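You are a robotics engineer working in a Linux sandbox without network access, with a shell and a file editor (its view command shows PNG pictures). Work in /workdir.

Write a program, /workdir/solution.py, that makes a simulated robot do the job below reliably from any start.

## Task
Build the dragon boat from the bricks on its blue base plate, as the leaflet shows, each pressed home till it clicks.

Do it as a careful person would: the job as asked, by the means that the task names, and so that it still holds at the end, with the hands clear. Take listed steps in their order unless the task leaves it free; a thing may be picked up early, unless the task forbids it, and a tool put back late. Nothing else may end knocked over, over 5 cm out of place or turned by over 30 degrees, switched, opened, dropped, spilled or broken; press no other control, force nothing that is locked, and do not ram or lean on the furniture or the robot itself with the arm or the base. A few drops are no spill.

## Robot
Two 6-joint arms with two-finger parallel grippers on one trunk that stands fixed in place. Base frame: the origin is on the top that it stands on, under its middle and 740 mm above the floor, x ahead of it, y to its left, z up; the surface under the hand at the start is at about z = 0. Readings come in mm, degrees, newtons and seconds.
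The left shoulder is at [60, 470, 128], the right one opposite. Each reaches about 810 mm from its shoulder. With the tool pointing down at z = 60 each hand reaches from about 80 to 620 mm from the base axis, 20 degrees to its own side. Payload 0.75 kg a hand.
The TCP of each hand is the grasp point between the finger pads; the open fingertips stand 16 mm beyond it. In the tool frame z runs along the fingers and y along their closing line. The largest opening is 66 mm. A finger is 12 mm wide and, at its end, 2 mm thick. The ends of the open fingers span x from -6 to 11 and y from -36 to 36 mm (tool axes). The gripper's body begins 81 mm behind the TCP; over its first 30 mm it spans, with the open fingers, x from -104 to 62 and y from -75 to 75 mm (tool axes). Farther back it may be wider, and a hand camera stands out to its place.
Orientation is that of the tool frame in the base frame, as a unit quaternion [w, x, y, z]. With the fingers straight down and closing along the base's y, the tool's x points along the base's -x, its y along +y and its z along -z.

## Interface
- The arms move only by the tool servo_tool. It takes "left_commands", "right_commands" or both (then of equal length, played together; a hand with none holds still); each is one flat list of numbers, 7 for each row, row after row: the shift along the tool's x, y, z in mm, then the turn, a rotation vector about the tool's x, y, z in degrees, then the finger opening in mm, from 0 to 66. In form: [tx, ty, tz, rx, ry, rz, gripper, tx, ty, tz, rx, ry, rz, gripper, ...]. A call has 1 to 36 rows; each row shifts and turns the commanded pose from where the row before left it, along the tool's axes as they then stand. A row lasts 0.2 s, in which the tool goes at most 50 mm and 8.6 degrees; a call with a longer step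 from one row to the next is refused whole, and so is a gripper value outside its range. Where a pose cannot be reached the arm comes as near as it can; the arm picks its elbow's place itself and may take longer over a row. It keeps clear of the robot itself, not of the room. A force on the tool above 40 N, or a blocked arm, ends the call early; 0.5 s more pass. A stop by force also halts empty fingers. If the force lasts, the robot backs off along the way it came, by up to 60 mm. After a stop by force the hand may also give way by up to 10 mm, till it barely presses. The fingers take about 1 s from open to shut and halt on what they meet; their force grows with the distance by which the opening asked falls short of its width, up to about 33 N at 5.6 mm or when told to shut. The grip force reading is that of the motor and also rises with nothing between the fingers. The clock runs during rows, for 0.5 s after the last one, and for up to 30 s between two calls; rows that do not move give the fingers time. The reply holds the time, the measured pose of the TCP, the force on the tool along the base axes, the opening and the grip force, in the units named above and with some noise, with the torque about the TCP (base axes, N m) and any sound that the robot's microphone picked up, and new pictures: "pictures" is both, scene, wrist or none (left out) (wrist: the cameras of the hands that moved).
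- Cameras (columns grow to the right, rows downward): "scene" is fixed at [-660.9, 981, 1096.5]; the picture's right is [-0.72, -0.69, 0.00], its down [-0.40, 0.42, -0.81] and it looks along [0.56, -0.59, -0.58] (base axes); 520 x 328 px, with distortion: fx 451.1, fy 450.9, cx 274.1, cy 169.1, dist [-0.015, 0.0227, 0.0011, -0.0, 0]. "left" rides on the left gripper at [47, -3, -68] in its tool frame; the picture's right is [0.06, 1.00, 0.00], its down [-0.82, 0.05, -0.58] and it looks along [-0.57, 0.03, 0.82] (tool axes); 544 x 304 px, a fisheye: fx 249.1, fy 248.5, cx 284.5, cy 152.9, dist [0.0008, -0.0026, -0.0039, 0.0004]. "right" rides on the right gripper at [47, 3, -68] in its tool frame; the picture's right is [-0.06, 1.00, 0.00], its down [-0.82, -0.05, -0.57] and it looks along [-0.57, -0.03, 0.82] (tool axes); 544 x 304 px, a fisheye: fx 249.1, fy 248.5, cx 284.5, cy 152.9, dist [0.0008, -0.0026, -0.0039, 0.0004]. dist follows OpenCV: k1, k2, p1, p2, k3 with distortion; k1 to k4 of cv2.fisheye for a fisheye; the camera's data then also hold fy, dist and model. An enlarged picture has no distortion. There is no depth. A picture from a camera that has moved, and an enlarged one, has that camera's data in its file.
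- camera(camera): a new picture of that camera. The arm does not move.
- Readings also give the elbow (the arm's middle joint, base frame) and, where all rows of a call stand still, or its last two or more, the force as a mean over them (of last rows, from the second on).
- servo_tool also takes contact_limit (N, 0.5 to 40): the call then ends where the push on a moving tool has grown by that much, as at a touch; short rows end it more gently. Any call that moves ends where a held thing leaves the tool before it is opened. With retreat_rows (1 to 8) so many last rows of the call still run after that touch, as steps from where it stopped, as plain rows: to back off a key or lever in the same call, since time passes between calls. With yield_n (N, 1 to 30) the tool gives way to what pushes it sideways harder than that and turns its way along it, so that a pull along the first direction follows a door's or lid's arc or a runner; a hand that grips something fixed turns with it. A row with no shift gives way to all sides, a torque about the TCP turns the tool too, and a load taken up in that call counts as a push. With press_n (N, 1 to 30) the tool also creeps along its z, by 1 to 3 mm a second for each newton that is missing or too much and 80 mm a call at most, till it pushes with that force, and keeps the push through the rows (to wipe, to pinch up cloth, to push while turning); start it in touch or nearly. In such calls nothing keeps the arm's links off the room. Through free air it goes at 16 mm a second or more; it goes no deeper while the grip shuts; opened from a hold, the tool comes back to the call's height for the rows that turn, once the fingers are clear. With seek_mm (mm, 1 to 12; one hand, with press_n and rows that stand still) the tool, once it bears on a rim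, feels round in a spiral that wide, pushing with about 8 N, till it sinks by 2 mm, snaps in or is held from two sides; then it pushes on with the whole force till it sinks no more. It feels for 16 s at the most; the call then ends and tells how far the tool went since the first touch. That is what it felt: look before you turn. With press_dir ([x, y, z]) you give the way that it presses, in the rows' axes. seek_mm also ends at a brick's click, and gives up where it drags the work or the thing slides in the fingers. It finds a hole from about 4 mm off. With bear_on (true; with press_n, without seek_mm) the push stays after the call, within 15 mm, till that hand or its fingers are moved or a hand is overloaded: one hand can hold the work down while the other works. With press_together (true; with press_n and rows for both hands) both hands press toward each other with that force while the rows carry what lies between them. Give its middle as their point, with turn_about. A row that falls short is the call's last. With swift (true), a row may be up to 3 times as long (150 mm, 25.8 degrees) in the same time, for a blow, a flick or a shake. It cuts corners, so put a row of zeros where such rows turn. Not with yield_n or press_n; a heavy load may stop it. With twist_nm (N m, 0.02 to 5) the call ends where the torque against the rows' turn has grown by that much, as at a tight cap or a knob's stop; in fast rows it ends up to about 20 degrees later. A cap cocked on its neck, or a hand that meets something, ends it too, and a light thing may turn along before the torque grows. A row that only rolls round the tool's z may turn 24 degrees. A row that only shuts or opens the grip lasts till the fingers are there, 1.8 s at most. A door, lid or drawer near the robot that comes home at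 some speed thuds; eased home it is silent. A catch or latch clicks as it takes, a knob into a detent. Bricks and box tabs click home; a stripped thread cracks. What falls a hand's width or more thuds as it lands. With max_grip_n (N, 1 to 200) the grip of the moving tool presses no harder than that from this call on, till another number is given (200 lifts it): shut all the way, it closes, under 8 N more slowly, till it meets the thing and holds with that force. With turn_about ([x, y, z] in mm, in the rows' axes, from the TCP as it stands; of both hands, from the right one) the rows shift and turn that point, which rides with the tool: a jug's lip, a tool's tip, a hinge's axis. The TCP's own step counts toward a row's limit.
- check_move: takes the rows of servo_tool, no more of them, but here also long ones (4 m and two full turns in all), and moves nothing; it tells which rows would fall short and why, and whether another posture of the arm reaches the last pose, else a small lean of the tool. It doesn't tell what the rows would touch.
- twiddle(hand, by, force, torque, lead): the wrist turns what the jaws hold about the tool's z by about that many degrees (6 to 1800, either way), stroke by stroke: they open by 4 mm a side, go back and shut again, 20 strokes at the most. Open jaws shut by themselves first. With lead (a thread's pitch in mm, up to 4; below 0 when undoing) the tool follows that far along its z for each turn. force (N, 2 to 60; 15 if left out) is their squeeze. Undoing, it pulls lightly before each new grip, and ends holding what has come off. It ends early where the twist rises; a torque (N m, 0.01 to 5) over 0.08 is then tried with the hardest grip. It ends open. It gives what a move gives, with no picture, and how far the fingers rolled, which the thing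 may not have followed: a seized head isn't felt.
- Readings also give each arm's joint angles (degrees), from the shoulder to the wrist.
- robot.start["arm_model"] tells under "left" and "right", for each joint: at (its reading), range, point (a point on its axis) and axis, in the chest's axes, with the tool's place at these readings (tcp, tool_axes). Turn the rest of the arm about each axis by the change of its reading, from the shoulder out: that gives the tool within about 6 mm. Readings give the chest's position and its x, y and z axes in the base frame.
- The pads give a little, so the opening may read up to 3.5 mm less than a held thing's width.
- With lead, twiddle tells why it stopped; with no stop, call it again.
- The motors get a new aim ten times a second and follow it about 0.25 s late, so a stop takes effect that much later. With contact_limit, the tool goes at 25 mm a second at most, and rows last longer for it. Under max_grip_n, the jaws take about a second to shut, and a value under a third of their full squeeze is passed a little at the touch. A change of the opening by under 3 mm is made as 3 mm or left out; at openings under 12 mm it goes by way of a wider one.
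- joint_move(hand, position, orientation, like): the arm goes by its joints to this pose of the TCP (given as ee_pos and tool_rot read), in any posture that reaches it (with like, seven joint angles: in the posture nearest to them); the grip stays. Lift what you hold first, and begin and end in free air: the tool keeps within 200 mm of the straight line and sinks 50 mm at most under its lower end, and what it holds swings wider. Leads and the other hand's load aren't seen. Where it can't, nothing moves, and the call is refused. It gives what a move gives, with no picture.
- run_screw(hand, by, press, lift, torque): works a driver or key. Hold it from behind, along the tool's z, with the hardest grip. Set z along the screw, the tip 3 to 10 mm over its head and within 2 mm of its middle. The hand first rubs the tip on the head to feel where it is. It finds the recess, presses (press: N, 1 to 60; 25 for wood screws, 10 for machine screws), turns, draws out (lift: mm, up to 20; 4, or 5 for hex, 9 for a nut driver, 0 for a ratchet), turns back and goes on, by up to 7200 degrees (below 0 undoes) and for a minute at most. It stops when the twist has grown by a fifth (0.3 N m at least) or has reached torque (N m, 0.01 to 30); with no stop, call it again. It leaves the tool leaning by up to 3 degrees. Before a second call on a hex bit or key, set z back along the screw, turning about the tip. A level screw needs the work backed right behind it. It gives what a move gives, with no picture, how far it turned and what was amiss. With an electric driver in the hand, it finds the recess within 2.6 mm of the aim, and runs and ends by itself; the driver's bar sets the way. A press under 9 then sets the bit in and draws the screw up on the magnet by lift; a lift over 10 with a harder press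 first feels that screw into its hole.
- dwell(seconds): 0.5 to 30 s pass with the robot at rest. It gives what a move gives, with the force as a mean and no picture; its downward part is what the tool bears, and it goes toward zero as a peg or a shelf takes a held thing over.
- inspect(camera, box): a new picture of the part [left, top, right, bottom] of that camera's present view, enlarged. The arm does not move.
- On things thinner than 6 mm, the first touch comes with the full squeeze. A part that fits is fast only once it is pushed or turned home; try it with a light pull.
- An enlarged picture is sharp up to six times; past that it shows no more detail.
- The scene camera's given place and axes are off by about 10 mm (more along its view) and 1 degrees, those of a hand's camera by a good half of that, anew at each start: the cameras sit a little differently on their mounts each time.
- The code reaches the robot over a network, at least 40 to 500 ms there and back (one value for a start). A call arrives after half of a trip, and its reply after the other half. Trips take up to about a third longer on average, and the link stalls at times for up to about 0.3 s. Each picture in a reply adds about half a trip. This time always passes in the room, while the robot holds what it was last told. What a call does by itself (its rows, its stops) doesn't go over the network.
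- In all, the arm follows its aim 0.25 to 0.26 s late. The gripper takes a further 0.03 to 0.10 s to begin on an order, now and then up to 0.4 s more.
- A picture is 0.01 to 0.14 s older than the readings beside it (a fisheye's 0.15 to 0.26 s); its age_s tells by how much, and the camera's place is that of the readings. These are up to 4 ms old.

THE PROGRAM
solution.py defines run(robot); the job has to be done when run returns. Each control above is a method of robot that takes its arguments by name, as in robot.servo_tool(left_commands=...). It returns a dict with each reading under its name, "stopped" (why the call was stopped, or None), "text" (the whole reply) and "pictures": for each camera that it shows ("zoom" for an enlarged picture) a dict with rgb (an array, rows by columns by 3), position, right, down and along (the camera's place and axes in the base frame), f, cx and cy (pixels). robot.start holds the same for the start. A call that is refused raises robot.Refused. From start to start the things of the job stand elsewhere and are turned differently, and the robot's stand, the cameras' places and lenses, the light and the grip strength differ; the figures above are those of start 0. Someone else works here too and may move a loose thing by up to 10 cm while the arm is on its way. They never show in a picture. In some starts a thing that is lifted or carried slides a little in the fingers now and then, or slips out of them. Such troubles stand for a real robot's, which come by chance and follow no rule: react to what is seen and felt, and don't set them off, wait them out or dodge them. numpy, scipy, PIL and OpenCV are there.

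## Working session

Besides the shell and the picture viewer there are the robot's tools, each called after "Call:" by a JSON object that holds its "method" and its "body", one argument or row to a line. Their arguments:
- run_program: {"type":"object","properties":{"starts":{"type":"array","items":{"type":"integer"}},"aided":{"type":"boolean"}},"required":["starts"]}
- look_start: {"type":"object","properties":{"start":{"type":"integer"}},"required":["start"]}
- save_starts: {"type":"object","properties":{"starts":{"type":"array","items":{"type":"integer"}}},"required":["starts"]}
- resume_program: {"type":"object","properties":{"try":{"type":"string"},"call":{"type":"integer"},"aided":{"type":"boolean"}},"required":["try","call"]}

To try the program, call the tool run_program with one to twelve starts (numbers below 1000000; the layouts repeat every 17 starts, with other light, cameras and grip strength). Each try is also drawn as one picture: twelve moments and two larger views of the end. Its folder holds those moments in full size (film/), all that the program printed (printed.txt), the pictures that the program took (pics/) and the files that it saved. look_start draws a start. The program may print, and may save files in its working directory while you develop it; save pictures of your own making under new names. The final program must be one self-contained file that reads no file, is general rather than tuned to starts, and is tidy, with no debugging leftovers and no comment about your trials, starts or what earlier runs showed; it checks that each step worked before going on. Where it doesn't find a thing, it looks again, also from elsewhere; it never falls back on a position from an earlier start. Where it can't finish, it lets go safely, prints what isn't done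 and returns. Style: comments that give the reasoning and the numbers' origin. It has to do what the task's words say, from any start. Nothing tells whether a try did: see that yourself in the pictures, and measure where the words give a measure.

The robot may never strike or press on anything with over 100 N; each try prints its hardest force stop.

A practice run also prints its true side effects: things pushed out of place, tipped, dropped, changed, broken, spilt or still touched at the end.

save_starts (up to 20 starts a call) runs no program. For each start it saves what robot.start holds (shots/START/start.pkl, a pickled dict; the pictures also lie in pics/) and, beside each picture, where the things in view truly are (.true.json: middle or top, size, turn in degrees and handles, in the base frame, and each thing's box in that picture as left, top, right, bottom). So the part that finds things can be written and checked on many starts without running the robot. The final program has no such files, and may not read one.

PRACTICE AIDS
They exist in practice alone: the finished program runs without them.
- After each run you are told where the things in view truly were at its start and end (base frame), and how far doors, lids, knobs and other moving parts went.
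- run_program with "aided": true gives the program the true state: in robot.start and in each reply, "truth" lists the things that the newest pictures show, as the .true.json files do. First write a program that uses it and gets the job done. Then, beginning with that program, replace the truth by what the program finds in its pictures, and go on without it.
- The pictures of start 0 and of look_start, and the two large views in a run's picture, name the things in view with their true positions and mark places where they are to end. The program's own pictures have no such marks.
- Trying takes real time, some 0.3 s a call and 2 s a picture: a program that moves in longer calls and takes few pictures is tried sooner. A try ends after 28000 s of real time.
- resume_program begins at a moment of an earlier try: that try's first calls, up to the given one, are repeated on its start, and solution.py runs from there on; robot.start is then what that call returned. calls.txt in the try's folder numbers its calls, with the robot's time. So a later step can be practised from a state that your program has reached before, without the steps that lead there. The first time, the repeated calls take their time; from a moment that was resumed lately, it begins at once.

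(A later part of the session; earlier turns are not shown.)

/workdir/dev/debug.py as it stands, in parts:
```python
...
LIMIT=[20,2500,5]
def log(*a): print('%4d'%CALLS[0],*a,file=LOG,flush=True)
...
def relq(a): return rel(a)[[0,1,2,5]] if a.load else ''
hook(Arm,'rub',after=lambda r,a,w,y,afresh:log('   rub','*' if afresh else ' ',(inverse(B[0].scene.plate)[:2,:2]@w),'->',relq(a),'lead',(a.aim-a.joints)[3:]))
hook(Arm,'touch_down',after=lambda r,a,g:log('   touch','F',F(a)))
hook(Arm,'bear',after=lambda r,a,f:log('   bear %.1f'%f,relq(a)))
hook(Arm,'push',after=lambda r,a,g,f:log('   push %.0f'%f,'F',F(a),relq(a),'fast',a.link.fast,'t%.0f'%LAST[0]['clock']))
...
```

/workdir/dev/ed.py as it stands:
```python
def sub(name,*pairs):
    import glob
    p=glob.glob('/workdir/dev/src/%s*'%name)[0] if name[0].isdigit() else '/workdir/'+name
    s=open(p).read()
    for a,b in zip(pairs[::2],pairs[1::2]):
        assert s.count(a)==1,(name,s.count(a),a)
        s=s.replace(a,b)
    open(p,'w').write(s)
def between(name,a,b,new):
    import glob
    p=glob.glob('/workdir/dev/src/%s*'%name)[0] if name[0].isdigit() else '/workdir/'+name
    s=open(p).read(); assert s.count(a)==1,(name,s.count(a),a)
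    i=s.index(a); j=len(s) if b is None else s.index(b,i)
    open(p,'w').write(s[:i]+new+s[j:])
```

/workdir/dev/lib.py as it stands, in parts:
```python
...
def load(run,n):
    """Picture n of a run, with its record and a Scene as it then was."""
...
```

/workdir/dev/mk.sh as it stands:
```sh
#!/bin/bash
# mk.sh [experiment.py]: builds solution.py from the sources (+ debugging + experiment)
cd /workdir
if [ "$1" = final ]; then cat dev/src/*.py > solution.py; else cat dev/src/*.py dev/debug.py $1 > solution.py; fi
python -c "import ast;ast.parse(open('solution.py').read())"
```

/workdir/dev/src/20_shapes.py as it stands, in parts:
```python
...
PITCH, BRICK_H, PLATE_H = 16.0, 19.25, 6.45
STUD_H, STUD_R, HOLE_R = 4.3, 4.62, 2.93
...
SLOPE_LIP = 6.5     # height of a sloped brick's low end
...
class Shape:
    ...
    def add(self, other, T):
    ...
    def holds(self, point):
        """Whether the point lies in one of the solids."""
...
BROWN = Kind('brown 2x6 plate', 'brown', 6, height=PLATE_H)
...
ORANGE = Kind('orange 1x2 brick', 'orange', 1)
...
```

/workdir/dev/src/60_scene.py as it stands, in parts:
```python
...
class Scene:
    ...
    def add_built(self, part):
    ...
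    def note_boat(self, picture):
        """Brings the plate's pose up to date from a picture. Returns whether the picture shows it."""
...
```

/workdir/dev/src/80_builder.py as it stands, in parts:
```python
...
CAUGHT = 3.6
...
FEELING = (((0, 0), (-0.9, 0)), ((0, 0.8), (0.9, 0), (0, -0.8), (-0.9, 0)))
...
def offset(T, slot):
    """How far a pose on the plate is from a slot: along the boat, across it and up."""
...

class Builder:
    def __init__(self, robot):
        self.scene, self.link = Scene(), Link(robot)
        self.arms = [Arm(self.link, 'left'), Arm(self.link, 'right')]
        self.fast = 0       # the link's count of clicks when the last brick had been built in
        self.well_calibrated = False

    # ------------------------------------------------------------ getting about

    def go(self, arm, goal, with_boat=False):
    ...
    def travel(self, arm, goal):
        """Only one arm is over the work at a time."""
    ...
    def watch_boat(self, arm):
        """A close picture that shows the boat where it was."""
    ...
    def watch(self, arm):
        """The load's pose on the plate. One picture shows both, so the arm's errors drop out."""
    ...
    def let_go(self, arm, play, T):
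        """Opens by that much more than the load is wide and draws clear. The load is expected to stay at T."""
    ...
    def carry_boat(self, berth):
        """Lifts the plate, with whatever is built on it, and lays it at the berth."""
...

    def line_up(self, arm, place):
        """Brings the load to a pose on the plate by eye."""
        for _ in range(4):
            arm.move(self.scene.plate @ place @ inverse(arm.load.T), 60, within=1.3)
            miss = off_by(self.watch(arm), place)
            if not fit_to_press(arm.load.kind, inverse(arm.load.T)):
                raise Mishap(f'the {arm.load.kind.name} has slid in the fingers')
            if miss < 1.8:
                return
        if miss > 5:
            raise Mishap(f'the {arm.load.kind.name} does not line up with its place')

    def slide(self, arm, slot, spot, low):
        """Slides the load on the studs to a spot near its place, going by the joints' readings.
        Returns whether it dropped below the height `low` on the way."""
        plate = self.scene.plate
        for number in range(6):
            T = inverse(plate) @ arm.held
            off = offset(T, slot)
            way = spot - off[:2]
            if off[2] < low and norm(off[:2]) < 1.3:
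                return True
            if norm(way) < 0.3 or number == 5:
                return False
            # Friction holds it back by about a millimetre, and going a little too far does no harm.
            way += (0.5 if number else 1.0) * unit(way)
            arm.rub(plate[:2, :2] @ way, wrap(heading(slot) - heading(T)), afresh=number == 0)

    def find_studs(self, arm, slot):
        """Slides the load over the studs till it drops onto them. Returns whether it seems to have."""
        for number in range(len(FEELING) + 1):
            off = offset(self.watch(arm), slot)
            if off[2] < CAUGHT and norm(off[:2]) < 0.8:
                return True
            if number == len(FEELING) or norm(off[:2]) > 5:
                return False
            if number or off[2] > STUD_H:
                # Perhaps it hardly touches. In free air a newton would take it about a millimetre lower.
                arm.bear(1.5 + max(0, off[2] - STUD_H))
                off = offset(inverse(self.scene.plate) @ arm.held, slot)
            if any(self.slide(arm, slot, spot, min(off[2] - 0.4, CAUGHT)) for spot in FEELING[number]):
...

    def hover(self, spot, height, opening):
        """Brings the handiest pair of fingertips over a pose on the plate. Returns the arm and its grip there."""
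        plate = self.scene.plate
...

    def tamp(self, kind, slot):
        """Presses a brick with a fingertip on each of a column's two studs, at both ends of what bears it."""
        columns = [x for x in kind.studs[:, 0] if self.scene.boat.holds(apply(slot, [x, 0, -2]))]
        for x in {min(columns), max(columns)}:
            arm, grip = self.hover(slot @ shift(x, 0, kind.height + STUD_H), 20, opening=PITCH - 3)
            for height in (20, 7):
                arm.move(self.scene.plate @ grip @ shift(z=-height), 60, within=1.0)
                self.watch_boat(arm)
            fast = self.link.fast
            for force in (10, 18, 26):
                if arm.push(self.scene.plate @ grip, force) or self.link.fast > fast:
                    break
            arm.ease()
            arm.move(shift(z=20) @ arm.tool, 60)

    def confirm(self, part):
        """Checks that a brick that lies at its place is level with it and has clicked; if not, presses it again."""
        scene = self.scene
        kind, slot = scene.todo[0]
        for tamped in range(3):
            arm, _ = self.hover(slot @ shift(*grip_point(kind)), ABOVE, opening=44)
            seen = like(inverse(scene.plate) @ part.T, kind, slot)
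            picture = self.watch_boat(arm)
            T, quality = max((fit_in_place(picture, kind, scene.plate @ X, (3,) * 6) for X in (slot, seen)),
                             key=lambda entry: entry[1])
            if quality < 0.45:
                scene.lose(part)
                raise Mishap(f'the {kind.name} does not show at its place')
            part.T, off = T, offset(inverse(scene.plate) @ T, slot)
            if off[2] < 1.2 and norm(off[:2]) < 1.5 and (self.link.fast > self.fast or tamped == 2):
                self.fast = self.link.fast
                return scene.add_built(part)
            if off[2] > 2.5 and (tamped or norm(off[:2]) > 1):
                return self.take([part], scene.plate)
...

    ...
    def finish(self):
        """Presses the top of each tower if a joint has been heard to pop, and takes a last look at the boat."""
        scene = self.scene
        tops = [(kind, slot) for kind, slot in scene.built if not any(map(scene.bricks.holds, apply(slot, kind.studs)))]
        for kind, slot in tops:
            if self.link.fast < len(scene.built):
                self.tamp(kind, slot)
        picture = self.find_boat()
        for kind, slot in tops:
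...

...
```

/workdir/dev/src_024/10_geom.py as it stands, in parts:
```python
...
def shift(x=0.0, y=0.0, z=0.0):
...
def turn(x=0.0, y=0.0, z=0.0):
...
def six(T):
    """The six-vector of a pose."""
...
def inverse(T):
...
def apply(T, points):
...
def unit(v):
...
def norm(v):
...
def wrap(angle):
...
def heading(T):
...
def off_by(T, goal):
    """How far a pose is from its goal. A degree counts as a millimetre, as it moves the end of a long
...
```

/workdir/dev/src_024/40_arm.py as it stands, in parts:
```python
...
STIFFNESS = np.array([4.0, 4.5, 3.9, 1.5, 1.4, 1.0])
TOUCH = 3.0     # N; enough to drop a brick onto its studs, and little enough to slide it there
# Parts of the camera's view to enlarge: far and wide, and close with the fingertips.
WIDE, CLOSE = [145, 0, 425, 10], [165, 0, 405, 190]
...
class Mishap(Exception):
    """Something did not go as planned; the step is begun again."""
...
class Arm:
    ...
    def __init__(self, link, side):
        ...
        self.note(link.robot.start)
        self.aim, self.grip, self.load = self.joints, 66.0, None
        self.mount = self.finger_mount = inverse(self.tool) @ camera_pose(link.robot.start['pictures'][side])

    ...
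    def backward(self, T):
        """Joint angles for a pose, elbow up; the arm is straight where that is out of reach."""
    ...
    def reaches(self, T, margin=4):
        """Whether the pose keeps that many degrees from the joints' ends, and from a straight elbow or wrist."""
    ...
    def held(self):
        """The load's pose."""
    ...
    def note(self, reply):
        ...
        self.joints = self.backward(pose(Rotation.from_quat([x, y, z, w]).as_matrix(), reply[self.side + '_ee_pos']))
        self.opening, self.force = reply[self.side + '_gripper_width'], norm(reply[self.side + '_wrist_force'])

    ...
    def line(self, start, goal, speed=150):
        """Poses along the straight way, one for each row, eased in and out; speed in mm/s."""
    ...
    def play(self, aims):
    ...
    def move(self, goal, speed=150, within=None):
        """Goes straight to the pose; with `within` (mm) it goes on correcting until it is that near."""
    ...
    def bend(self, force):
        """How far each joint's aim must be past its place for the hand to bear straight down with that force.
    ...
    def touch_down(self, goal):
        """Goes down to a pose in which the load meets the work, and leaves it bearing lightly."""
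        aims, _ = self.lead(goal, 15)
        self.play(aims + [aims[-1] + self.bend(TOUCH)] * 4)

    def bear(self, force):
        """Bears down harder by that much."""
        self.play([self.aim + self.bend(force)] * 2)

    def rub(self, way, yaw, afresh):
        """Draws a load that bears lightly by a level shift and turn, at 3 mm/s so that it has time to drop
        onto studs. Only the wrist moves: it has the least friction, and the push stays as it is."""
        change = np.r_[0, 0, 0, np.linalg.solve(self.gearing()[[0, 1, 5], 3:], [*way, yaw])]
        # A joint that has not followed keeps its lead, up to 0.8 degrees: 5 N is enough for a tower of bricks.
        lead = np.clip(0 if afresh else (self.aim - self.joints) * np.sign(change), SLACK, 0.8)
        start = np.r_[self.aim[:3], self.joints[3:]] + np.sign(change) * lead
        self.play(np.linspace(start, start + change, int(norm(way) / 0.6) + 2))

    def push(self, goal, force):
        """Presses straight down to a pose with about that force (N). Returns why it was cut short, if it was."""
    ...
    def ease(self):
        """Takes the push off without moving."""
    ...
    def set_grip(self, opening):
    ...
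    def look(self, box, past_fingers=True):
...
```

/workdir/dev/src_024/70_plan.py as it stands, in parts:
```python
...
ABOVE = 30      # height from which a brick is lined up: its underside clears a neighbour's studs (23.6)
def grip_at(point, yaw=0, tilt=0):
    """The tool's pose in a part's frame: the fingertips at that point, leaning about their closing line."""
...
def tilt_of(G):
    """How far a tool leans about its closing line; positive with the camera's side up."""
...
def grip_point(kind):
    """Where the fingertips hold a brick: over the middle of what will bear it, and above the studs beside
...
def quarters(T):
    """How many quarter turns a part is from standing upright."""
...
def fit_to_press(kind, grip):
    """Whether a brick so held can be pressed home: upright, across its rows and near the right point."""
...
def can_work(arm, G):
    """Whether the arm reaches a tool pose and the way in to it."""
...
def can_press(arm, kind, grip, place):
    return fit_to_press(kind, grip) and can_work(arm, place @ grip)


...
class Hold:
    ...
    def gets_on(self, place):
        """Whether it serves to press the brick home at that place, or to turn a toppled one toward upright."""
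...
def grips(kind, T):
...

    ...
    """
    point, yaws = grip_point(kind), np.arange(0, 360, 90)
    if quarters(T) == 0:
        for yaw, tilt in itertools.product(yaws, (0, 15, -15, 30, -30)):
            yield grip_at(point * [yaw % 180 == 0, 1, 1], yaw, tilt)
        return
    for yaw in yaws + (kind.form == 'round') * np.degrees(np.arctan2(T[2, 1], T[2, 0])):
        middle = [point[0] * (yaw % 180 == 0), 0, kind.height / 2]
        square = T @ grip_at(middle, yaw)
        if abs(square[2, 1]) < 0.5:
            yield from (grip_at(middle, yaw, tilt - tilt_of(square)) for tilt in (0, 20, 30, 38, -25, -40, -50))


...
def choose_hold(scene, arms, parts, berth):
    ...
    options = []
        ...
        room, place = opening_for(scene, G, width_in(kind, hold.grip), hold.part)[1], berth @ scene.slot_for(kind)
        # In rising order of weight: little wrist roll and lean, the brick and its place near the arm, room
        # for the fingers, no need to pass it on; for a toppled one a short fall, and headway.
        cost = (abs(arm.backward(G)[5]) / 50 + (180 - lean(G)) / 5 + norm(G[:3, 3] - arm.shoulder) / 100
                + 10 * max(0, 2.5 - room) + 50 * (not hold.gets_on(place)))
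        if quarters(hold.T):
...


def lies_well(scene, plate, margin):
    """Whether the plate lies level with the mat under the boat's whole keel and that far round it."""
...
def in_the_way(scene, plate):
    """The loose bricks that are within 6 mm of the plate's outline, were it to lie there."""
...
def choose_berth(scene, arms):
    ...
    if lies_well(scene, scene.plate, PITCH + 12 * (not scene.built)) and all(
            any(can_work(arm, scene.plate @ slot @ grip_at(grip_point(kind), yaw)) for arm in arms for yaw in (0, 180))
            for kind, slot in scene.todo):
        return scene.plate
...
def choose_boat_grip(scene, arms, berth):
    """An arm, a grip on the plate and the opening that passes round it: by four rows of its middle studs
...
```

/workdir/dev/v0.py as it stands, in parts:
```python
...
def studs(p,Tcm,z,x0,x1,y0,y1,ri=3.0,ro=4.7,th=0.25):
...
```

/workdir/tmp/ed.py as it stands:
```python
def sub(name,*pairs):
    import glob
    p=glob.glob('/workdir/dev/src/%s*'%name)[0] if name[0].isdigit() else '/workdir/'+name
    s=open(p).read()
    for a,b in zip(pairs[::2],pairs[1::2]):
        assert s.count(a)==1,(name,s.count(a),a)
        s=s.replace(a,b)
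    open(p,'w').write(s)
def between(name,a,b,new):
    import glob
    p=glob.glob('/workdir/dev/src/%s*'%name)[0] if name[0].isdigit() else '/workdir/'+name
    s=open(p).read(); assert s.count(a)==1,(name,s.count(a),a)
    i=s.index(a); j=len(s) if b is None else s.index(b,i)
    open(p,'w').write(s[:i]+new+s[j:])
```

View /workdir/tmp/a.png

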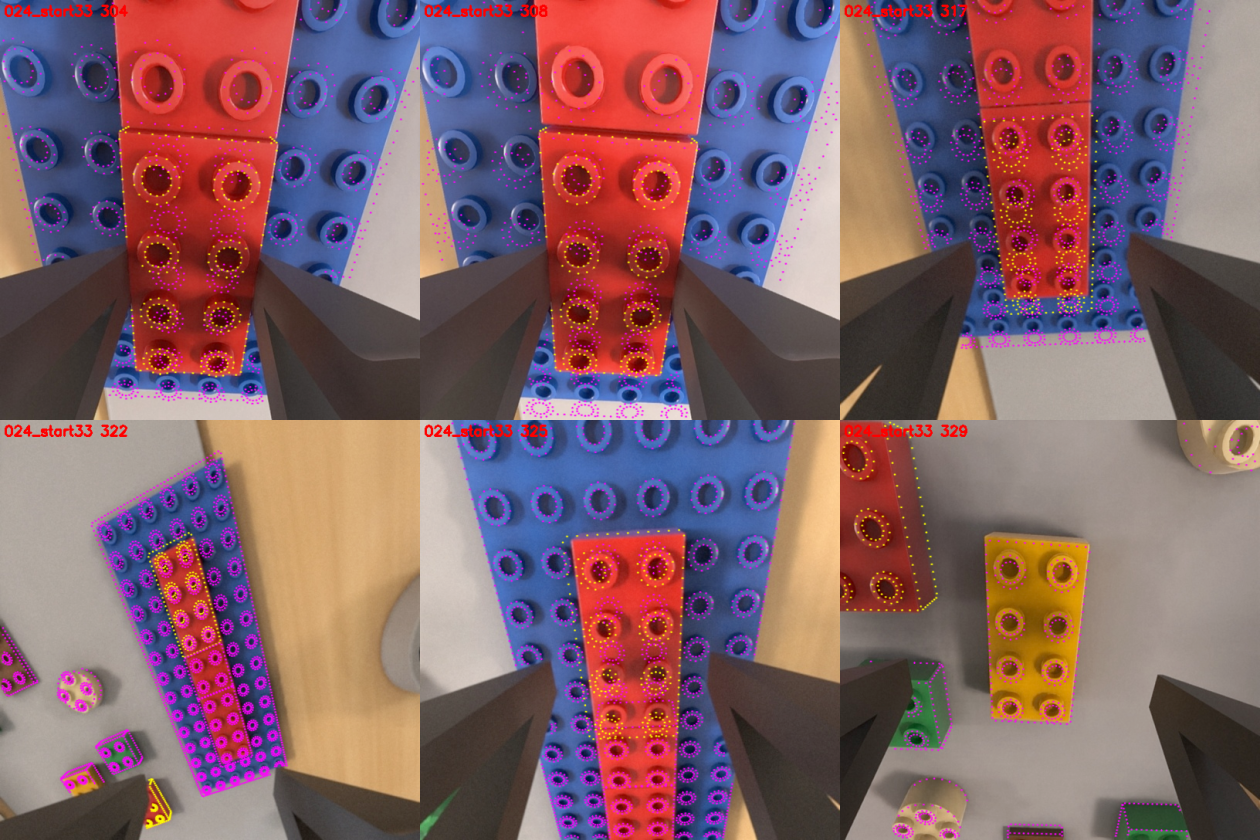

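```bash
cd /workdir
python - <<'E'
exec(open('/workdir/dev/ed.py').read())
sub('40','''TOUCH = 3.0     # N; enough to drop a brick onto its studs, and little enough to slide it there
''','''# N: enough to drop a brick onto its studs, and little enough to slide it there. The force
# reading shows the joints' friction on top of it.
TOUCH, FRICTION = 3.0, 3.0
''',
'''        self.aim, self.grip, self.load = self.joints, 66.0, None
''','''        self.aim, self.grip, self.load, self.thrust = self.joints, 66.0, None, 0
''',
'''norm(reply[self.side + '_wrist_force'])''','''np.array(reply[self.side + '_wrist_force'])''',
'''        self.play(aims + [aims[-1] + self.bend(TOUCH)] * 4)

    def bear(self, force):
        """Bears down harder by that much."""
        self.play([self.aim + self.bend(force)] * 2)
''','''        self.play(aims + [aims[-1] + self.bend(TOUCH)] * 4)
        self.bear(TOUCH + FRICTION)

    def bearing_aim(self):
        """The aim that brings the downward force reading to `thrust`, or to at most 4 N more."""
        return self.aim + self.bend(np.clip(self.force[2], self.thrust, self.thrust + 4) - self.force[2])

    def bear(self, thrust):
        """Bears down with that force, as read, from now on."""
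        self.thrust = thrust
        for _ in range(3):
            if self.force[2] < thrust - 1:
                self.play([self.bearing_aim()] * 2)
''',
'''Only the wrist moves: it has the least friction, and the push stays as it is."""''','''Only the wrist moves: it has the least friction, and it does not upset the push."""''',
'''np.r_[self.aim[:3], self.joints[3:]]''','''np.r_[self.bearing_aim()[:3], self.joints[3:]]''')
sub('70','''    return fit_to_press(kind, grip) and can_work(arm, place @ grip)
''','''    """With its elbow bent by less than 55 degrees an arm wobbles up and down too much to feel for studs."""
    return (fit_to_press(kind, grip) and can_work(arm, place @ grip)
            and arm.backward(place @ grip)[2] - arm.offsets[2] > 55)
''',
'''    point, yaws = grip_point(kind), np.arange(0, 360, 90)
    if quarters(T) == 0:
        for yaw, tilt in itertools.product(yaws, (0, 15, -15, 30, -30)):
            yield grip_at(point * [yaw % 180 == 0, 1, 1], yaw, tilt)
        return
    for yaw in yaws + (kind.form == 'round') * np.degrees(np.arctan2(T[2, 1], T[2, 0])):
        middle = [point[0] * (yaw % 180 == 0), 0, kind.height / 2]
        square = T @ grip_at(middle, yaw)
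        if abs(square[2, 1]) < 0.5:
            yield from (grip_at(middle, yaw, tilt - tilt_of(square)) for tilt in (0, 20, 30, 38, -25, -40, -50))
''','''    toppled = quarters(T) > 0
    for yaw in np.arange(0, 360, 90) + (toppled and kind.form == 'round') * np.degrees(np.arctan2(T[2, 1], T[2, 0])):
        point = np.r_[grip_point(kind)[:2], kind.height / 2] if toppled else grip_point(kind)
        if yaw % 180:
            # Crosswise, a pad would slip off a sloping face: such a brick is taken by its low end.
            point = [0, 0, SLOPE_LIP / 2 - 0.5 if kind.form == 'slope' else point[2]]
        square = T @ grip_at(point, yaw)
        if not toppled:
            yield from (grip_at(point, yaw, tilt) for tilt in (0, 15, -15, 30, -30))
        elif abs(square[2, 1]) < 0.5:
            yield from (grip_at(point, yaw, tilt - tilt_of(square)) for tilt in (0, 20, 30, 38, -25, -40, -50))
''',
'''        # In rising order of weight: little wrist roll and lean, the brick and its place near the arm, room
        # for the fingers, no need to pass it on; for a toppled one a short fall, and headway.
''','''        # In rising order of weight: little wrist roll and lean, the brick and its place near the arm, room for
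        # the fingers, a grip on two full walls, no need to pass it on; for a toppled one a short fall, and headway.
''',
'''                + 10 * max(0, 2.5 - room) + 50 * (not hold.gets_on(place)))''','''                + 10 * max(0, 2.5 - room) + 20 * (kind.form == 'slope') * abs(hold.grip[0, 1])
                + 50 * (not hold.gets_on(place)))''',
'''            any(can_work(arm, scene.plate @ slot @ grip_at(grip_point(kind), yaw)) for arm in arms for yaw in (0, 180))
            for kind, slot in scene.todo):''','''            any(can_press(arm, kind, grip_at(grip_point(kind), yaw), scene.plate @ slot)
                for arm in arms for yaw in (0, 180)) for kind, slot in scene.todo):''')
sub('80','''class Builder:
''','''def has_caught(T, slot):
    off = offset(T, slot)
    return off[2] < CAUGHT and norm(off[:2]) < 0.8


class Builder:
''')
between('80','    def line_up','    def hover','''    def line_up(self, arm, place):
        """Brings the load to a pose on the plate by eye. Returns whether it has caught on its studs instead,
        as it may if it slides down in the fingers; lifting it again would then lift the boat."""
        for _ in range(4):
            arm.move(self.scene.plate @ place @ inverse(arm.load.T), 60, within=1.3)
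            T = self.watch(arm)
            if has_caught(T, self.scene.todo[0][1]):
                return True
            if not fit_to_press(arm.load.kind, inverse(arm.load.T)):
                raise Mishap(f'the {arm.load.kind.name} has slid in the fingers')
            if off_by(T, place) < 1.8:
                break
        if off_by(T, place) > 5:
            raise Mishap(f'the {arm.load.kind.name} does not line up with its place')
        return False

    def slide(self, arm, slot, spot, low):
        """Slides the load on the studs to a spot near its place, going by the joints' readings.
        Returns whether it dropped below the height `low` on the way, or stuck fast."""
        plate, trail = self.scene.plate, []
        for number in range(6):
            T = inverse(plate) @ arm.held
            off = offset(T, slot)
            way, trail = spot - off[:2], trail[-3:] + [off]
            if off[2] < low and norm(off[:2]) < 1.3 or number > 2 and np.ptp(trail, axis=0)[:2].max() < 0.35:
                return True
            if norm(way) < 0.3 or number == 5:
                return False
            # Friction holds it back by about a millimetre, and going a little too far does no harm.
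            way += (0.5 if number else 1.0) * unit(way)
            arm.rub(plate[:2, :2] @ way, wrap(heading(slot) - heading(T)), afresh=number == 0)

    def find_studs(self, arm, slot, start):
        """Sets the load on the studs at `start`, and slides it till it drops. Returns whether it seems to have."""
        arm.touch_down(self.scene.plate @ shift(z=STUD_H) @ start @ inverse(arm.load.T))
        for number in range(len(FEELING) + 1):
            T = self.watch(arm)
            off = offset(T, slot)
            if has_caught(T, slot) or number == len(FEELING) or norm(off[:2]) > 5:
                return has_caught(T, slot)
            # If it is still high, it hardly touches. In free air a newton would take it about a millimetre lower.
            arm.bear(arm.thrust + 2 * number + np.clip(off[2] - STUD_H, 0, 3))
            low = min(offset(inverse(self.scene.plate) @ arm.held, slot)[2] - 0.4, CAUGHT)
            if any(self.slide(arm, slot, np.sign(off[0]) * np.array(spot), low) for spot in FEELING[number]):
                return True

    def drive_home(self, arm, slot):
        """Pushes ever harder till the load clicks, and any joint under it that has popped.
        Returns False if it still stands on top of the studs."""
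        def height():
            return offset(inverse(self.scene.plate) @ arm.held, slot)[2]

        def has_sunk():
            # Studs that have not caught give by 0.4 mm at most. No mishap is raised here: lifting a brick
            # that is half way home would lift the boat.
            self.scene.note_boat(arm.look(CLOSE))
            return height() < max(start - 0.55, 2.0)

        start, due, force = height(), max(self.link.fast, len(self.scene.built)) + 1, 14
        while not arm.push(self.scene.plate @ slot @ inverse(arm.load.T), force) and self.link.fast < due:
            more = min(6, 38 - norm(arm.force), 44 - force)     # a reading of 40 N would stop the arm
            if more < 1.5 or force > 25 and not has_sunk():
                break
            force += more
        return self.link.fast >= due or has_sunk()

    def press_home(self, arm):
        scene = self.scene
        kind, slot = scene.todo[0]
        # The brick lands a little toward the head, so that its drop can be felt against the height it had
        # there. That also keeps it from rubbing down a neighbour and shoving the light plate about. But the
        # orange ones stand on their towers' rear edges, where a drag to the rear could lever a joint open.
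        beside = scene.bricks.holds([apply(slot, kind.corners)[:, 0].min() - 2, 0, slot[2, 3] + kind.height / 2])
        start = shift(x=2.0 if beside else -1.5 if kind is ORANGE else 1.5) @ slot
        self.travel(arm, shift(z=ABOVE) @ scene.plate @ start @ inverse(arm.load.T))
        self.watch(arm)
        if beside:
            self.line_up(arm, shift(z=ABOVE - 3) @ start)
        for _ in range(4):
            caught = self.line_up(arm, shift(z=STUD_H + 3) @ start) or self.find_studs(arm, slot, start)
            home = caught and self.drive_home(arm, slot)
            arm.ease()
            if home:
                if kind is BROWN:
                    # Beside an oar the fingers stand between studs, and could prise the bricks there loose.
                    # So they open only a little, and the boat is lifted to drop clear of them as they do.
                    arm.move(shift(z=2.5) @ arm.tool, 20)
                return self.confirm(self.let_go(arm, 1.8 if kind is BROWN else 12, scene.plate @ slot))
        raise Mishap(f'the {kind.name} does not find its studs')

''')
between('80','    def tamp','    def confirm','''    def tamp(self, kind, slot):
        """Presses a brick with a fingertip on each of a column's two studs: the first and the last column
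        that is borne from below, is bare, and has no tall neighbour."""
        def filled(x, z):
            return self.scene.boat.holds(apply(slot, [x, 0, z]))

        columns = sorted(x for x in kind.studs[:, 0] if filled(x, -2) and not filled(x, kind.height + 2)
                         and not any(filled(x + step, kind.height + 12) for step in (-PITCH, PITCH)))
        for x in {*columns[:1], *columns[-1:]}:
            arm, grip = self.hover(slot @ shift(x, 0, kind.height + STUD_H), 20, opening=PITCH - 3)
            for height in (20, 7):
                arm.move(self.scene.plate @ grip @ shift(z=-height), 60, within=1.0)
                self.watch_boat(arm)
            fast = self.link.fast
            for force in (10, 18, 26, 32):
                if arm.push(self.scene.plate @ grip, force) or self.link.fast > fast or norm(arm.force) > 32:
                    break
            arm.ease()
            arm.move(shift(z=20) @ arm.tool, 60)

    def mend(self):
        """Presses brick after brick, the latest first, till every joint that has popped has clicked again."""
        for kind, slot in self.scene.built[::-1]:
            if self.link.fast < len(self.scene.built):
                self.tamp(kind, slot)

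''')
sub('80','''            if off[2] < 1.2 and norm(off[:2]) < 1.5 and (self.link.fast > self.fast or tamped == 2):
                self.fast = self.link.fast
                return scene.add_built(part)
''','''            if off[2] < 1.2 and norm(off[:2]) < 1.5 and (self.link.fast > self.fast or tamped):
                scene.add_built(part)
                if self.link.fast <= self.fast:
                    self.mend()
                self.fast = self.link.fast
                return None
''','''        """Presses the top of each tower if a joint has been heard to pop, and takes a last look at the boat."""
        scene = self.scene
''','''        """Sees to it that all joints have clicked, and takes a last look at the top of each tower."""
        scene = self.scene
        self.mend()
''','''        for kind, slot in tops:
            if self.link.fast < len(scene.built):
                self.tamp(kind, slot)
        picture''','''        picture''')
sub('dev/debug.py',"'lead',(a.aim-a.joints)[3:]","'lead',(a.aim-a.joints)[3:],'F',a.force","log('   bear %.1f'%f,relq(a))","log('   bear %.1f'%f,relq(a),a.force)")
E
cat tmp/pl.py | head -40
```

```text
import sys; sys.path.insert(0,'/workdir/tmp')
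from m import *
class R: start=pickle.load(open('/workdir/shots/7/start.pkl','rb')); Refused=Exception
b=Builder(R); sc=b.scene
d,pics=load('/workdir/runs/017_start7/log.pkl'); sc.plate=d
for p in pics: sc.note_bricks(p)
sc.mat=find_mat(pics)
t=time.time()
for i,p in enumerate(pics):
    for s in sc.find_strays(p,ORANGE): print(i,s.middle,s.T[2,:3],s.T[:3,2]); st=s
print('t',time.time()-t)
arm=b.nearest(st.middle); yaw=(np.degrees(np.arctan2(st.T[1,2],st.T[0,2]))-arm.outward(st.middle)+90)%180-90
for y in (yaw,yaw+180):
    print(y,[(int(arm.reaches(T)),round(T[2,3]),round(sc.room([T],hand_points(66))[0])) for T in arm.viewpoints(st.middle,200,y,(0,-25))])
sc.add_loose(st)
def cycle(st):
  for k in range(5):
    t=time.time(); h=choose_hold(sc,b.arms,[st],sc.plate); G=h.T@h.grip; place=sc.plate@sc.slot_for(st.kind)
    print(' hold',st.kind.name,h.arm.side,'lean %.0f tilt %.0f'%(lean(h.T),tilt_of(G)),'on',h.gets_on(place),'room %.1f'%opening_for(sc,G,width_in(st.kind,h.grip),st)[1],h.arm.backward(G).round(),'%.1fs'%(time.time()-t))
    if quarters(h.T)==0 and h.gets_on(place): sc.loose.remove(st); return
    sc.loose.remove(st); a=h.arm; a.load=Part(st.kind,inverse(h.grip)); a.joints=a.backward(G)
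    t=time.time(); r=choose_spot(sc,b.arms,a,sc.plate); a.load=None
    if r is None: print('  NO SPOT'); return
    print('  spot',r[0][:3,3].round(),'lean %.0f->%.0f tilt %.0f'%(lean(r[0]),lean(r[1]),tilt_of(r[0]@h.grip)),a.backward(r[0]@h.grip).round(),'%.1fs'%(time.time()-t))
    st=Part(st.kind,r[1]); sc.loose.append(st)
cycle(st)
sc.loose=sc.loose[::2]
for kind,att in ((YELLOW,turn(x=90)),(YELLOW,turn(x=180)),(BROWN,turn(x=180)),(ROUND,turn(x=90)@turn(z=20)),(SLOPE3,turn(x=90)),(SLOPE2,turn(y=150)),(GREEN,turn(y=90))):
    sc.loose=[q for q in sc.loose if norm(q.middle-[300,150,20])>70]
    T=flat(300,150,MAT-apply(att,kind.extremes)[:,2].min(),40)@att; st=Part(kind,T); sc.loose.append(st); cycle(st); print()
```

```bash
cd /workdir && cat > dev/exp/drop.py <<'E'
LIMIT[:]=[21,3600,22]
RNG=[None]; DONE=set(); P=[0.3,0.06]
_press=Builder.press_home
def press(s,arm):
    n=len(s.scene.built); rng=RNG[0]=RNG[0] or np.random.default_rng(int(s.link.robot.start['pictures']['scene']['rgb'].sum()))
    new=n not in DONE; DONE.add(n)
    if new and rng.random()<P[0]:
        kind,slot=s.scene.todo[0]; goal=shift(z=ABOVE)@s.scene.plate@slot@inverse(arm.load.T); share=rng.choice([0,0.4,0.7,0.85,1])
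        T=arm.line(arm.tool,goal,5); T=T[int(share*(len(T)-1))]; T[2,3]=max(T[2,3],goal[2,3] if share else 0)+15
        T=T@turn(y=rng.uniform(-25,25))
        if arm.reaches(T): s.travel(arm,T)
        log('DROP',kind.name,share,arm.held[:3,3])
        arm.set_grip(66); arm.set_grip(0); raise Mishap('dropped on purpose')
    _press(s,arm)
Builder.press_home=press
_step=Builder.step; MOVED=set()
def step(s):
    sc=s.scene; n=len(sc.built)
    if RNG[0] and n not in MOVED and not any(a.load for a in s.arms):
        MOVED.add(n)
        if RNG[0].random()<P[1]:
            for _ in range(200):
                T=shift(*RNG[0].uniform(-70,70,2))@sc.plate@turn(z=RNG[0].uniform(-30,30))
                if lies_well(sc,T,-5) and not in_the_way(sc,T) and off_by(T,sc.plate)>40 and choose_boat_grip(sc,s.arms,T):
                    old=sc.plate; log('SHOVE',six(T)); s.carry_boat(T); sc.plate=old; break
    _step(s)
Builder.step=step
E
dev/mk.sh dev/exp/drop.py; cat dev/sum.py
```

```text
import sys,re,glob
for d in sorted(glob.glob('runs/%s*'%sys.argv[1])):
    out=[];print(d[5:],end=': ')
    for l in open(d+'/log.txt'):
        w=l.split()
        if len(w)<2: continue
        if w[1]=='press': out.append(' %s%s:'%(w[0],w[2][0].upper()))
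        if w[1]=='touch': out.append('t')
        if w[1]=='bear': out.append('b')
        if w[1]=='rub': out.append('R' if w[2]=='*' else 'r')
        if w[1]=='push': out.append('p')
        if w[1]=='BUILT': out.append('#%s'%w[2]+('' if w[-3]==w[2] else '(fast%s)'%w[-3]))
        if w[1]=='!!': out.append(' [%s !%s]'%(w[0],' '.join(w[3:])[-34:]))
        if w[1] in('put_down','carry_plate','search','tamp','again'): out.append(' <%s %s>'%(w[0],w[1]))
        if w[1]=='send' and "['heard: click']" not in l: out.append(' {%s %s}'%(w[0],l[l.index('[')+1:].strip()[:60]))
        if w[1]=='cpu': out.append(' cpu'+w[2]+' '+w[3])
    print(''.join(out))
```

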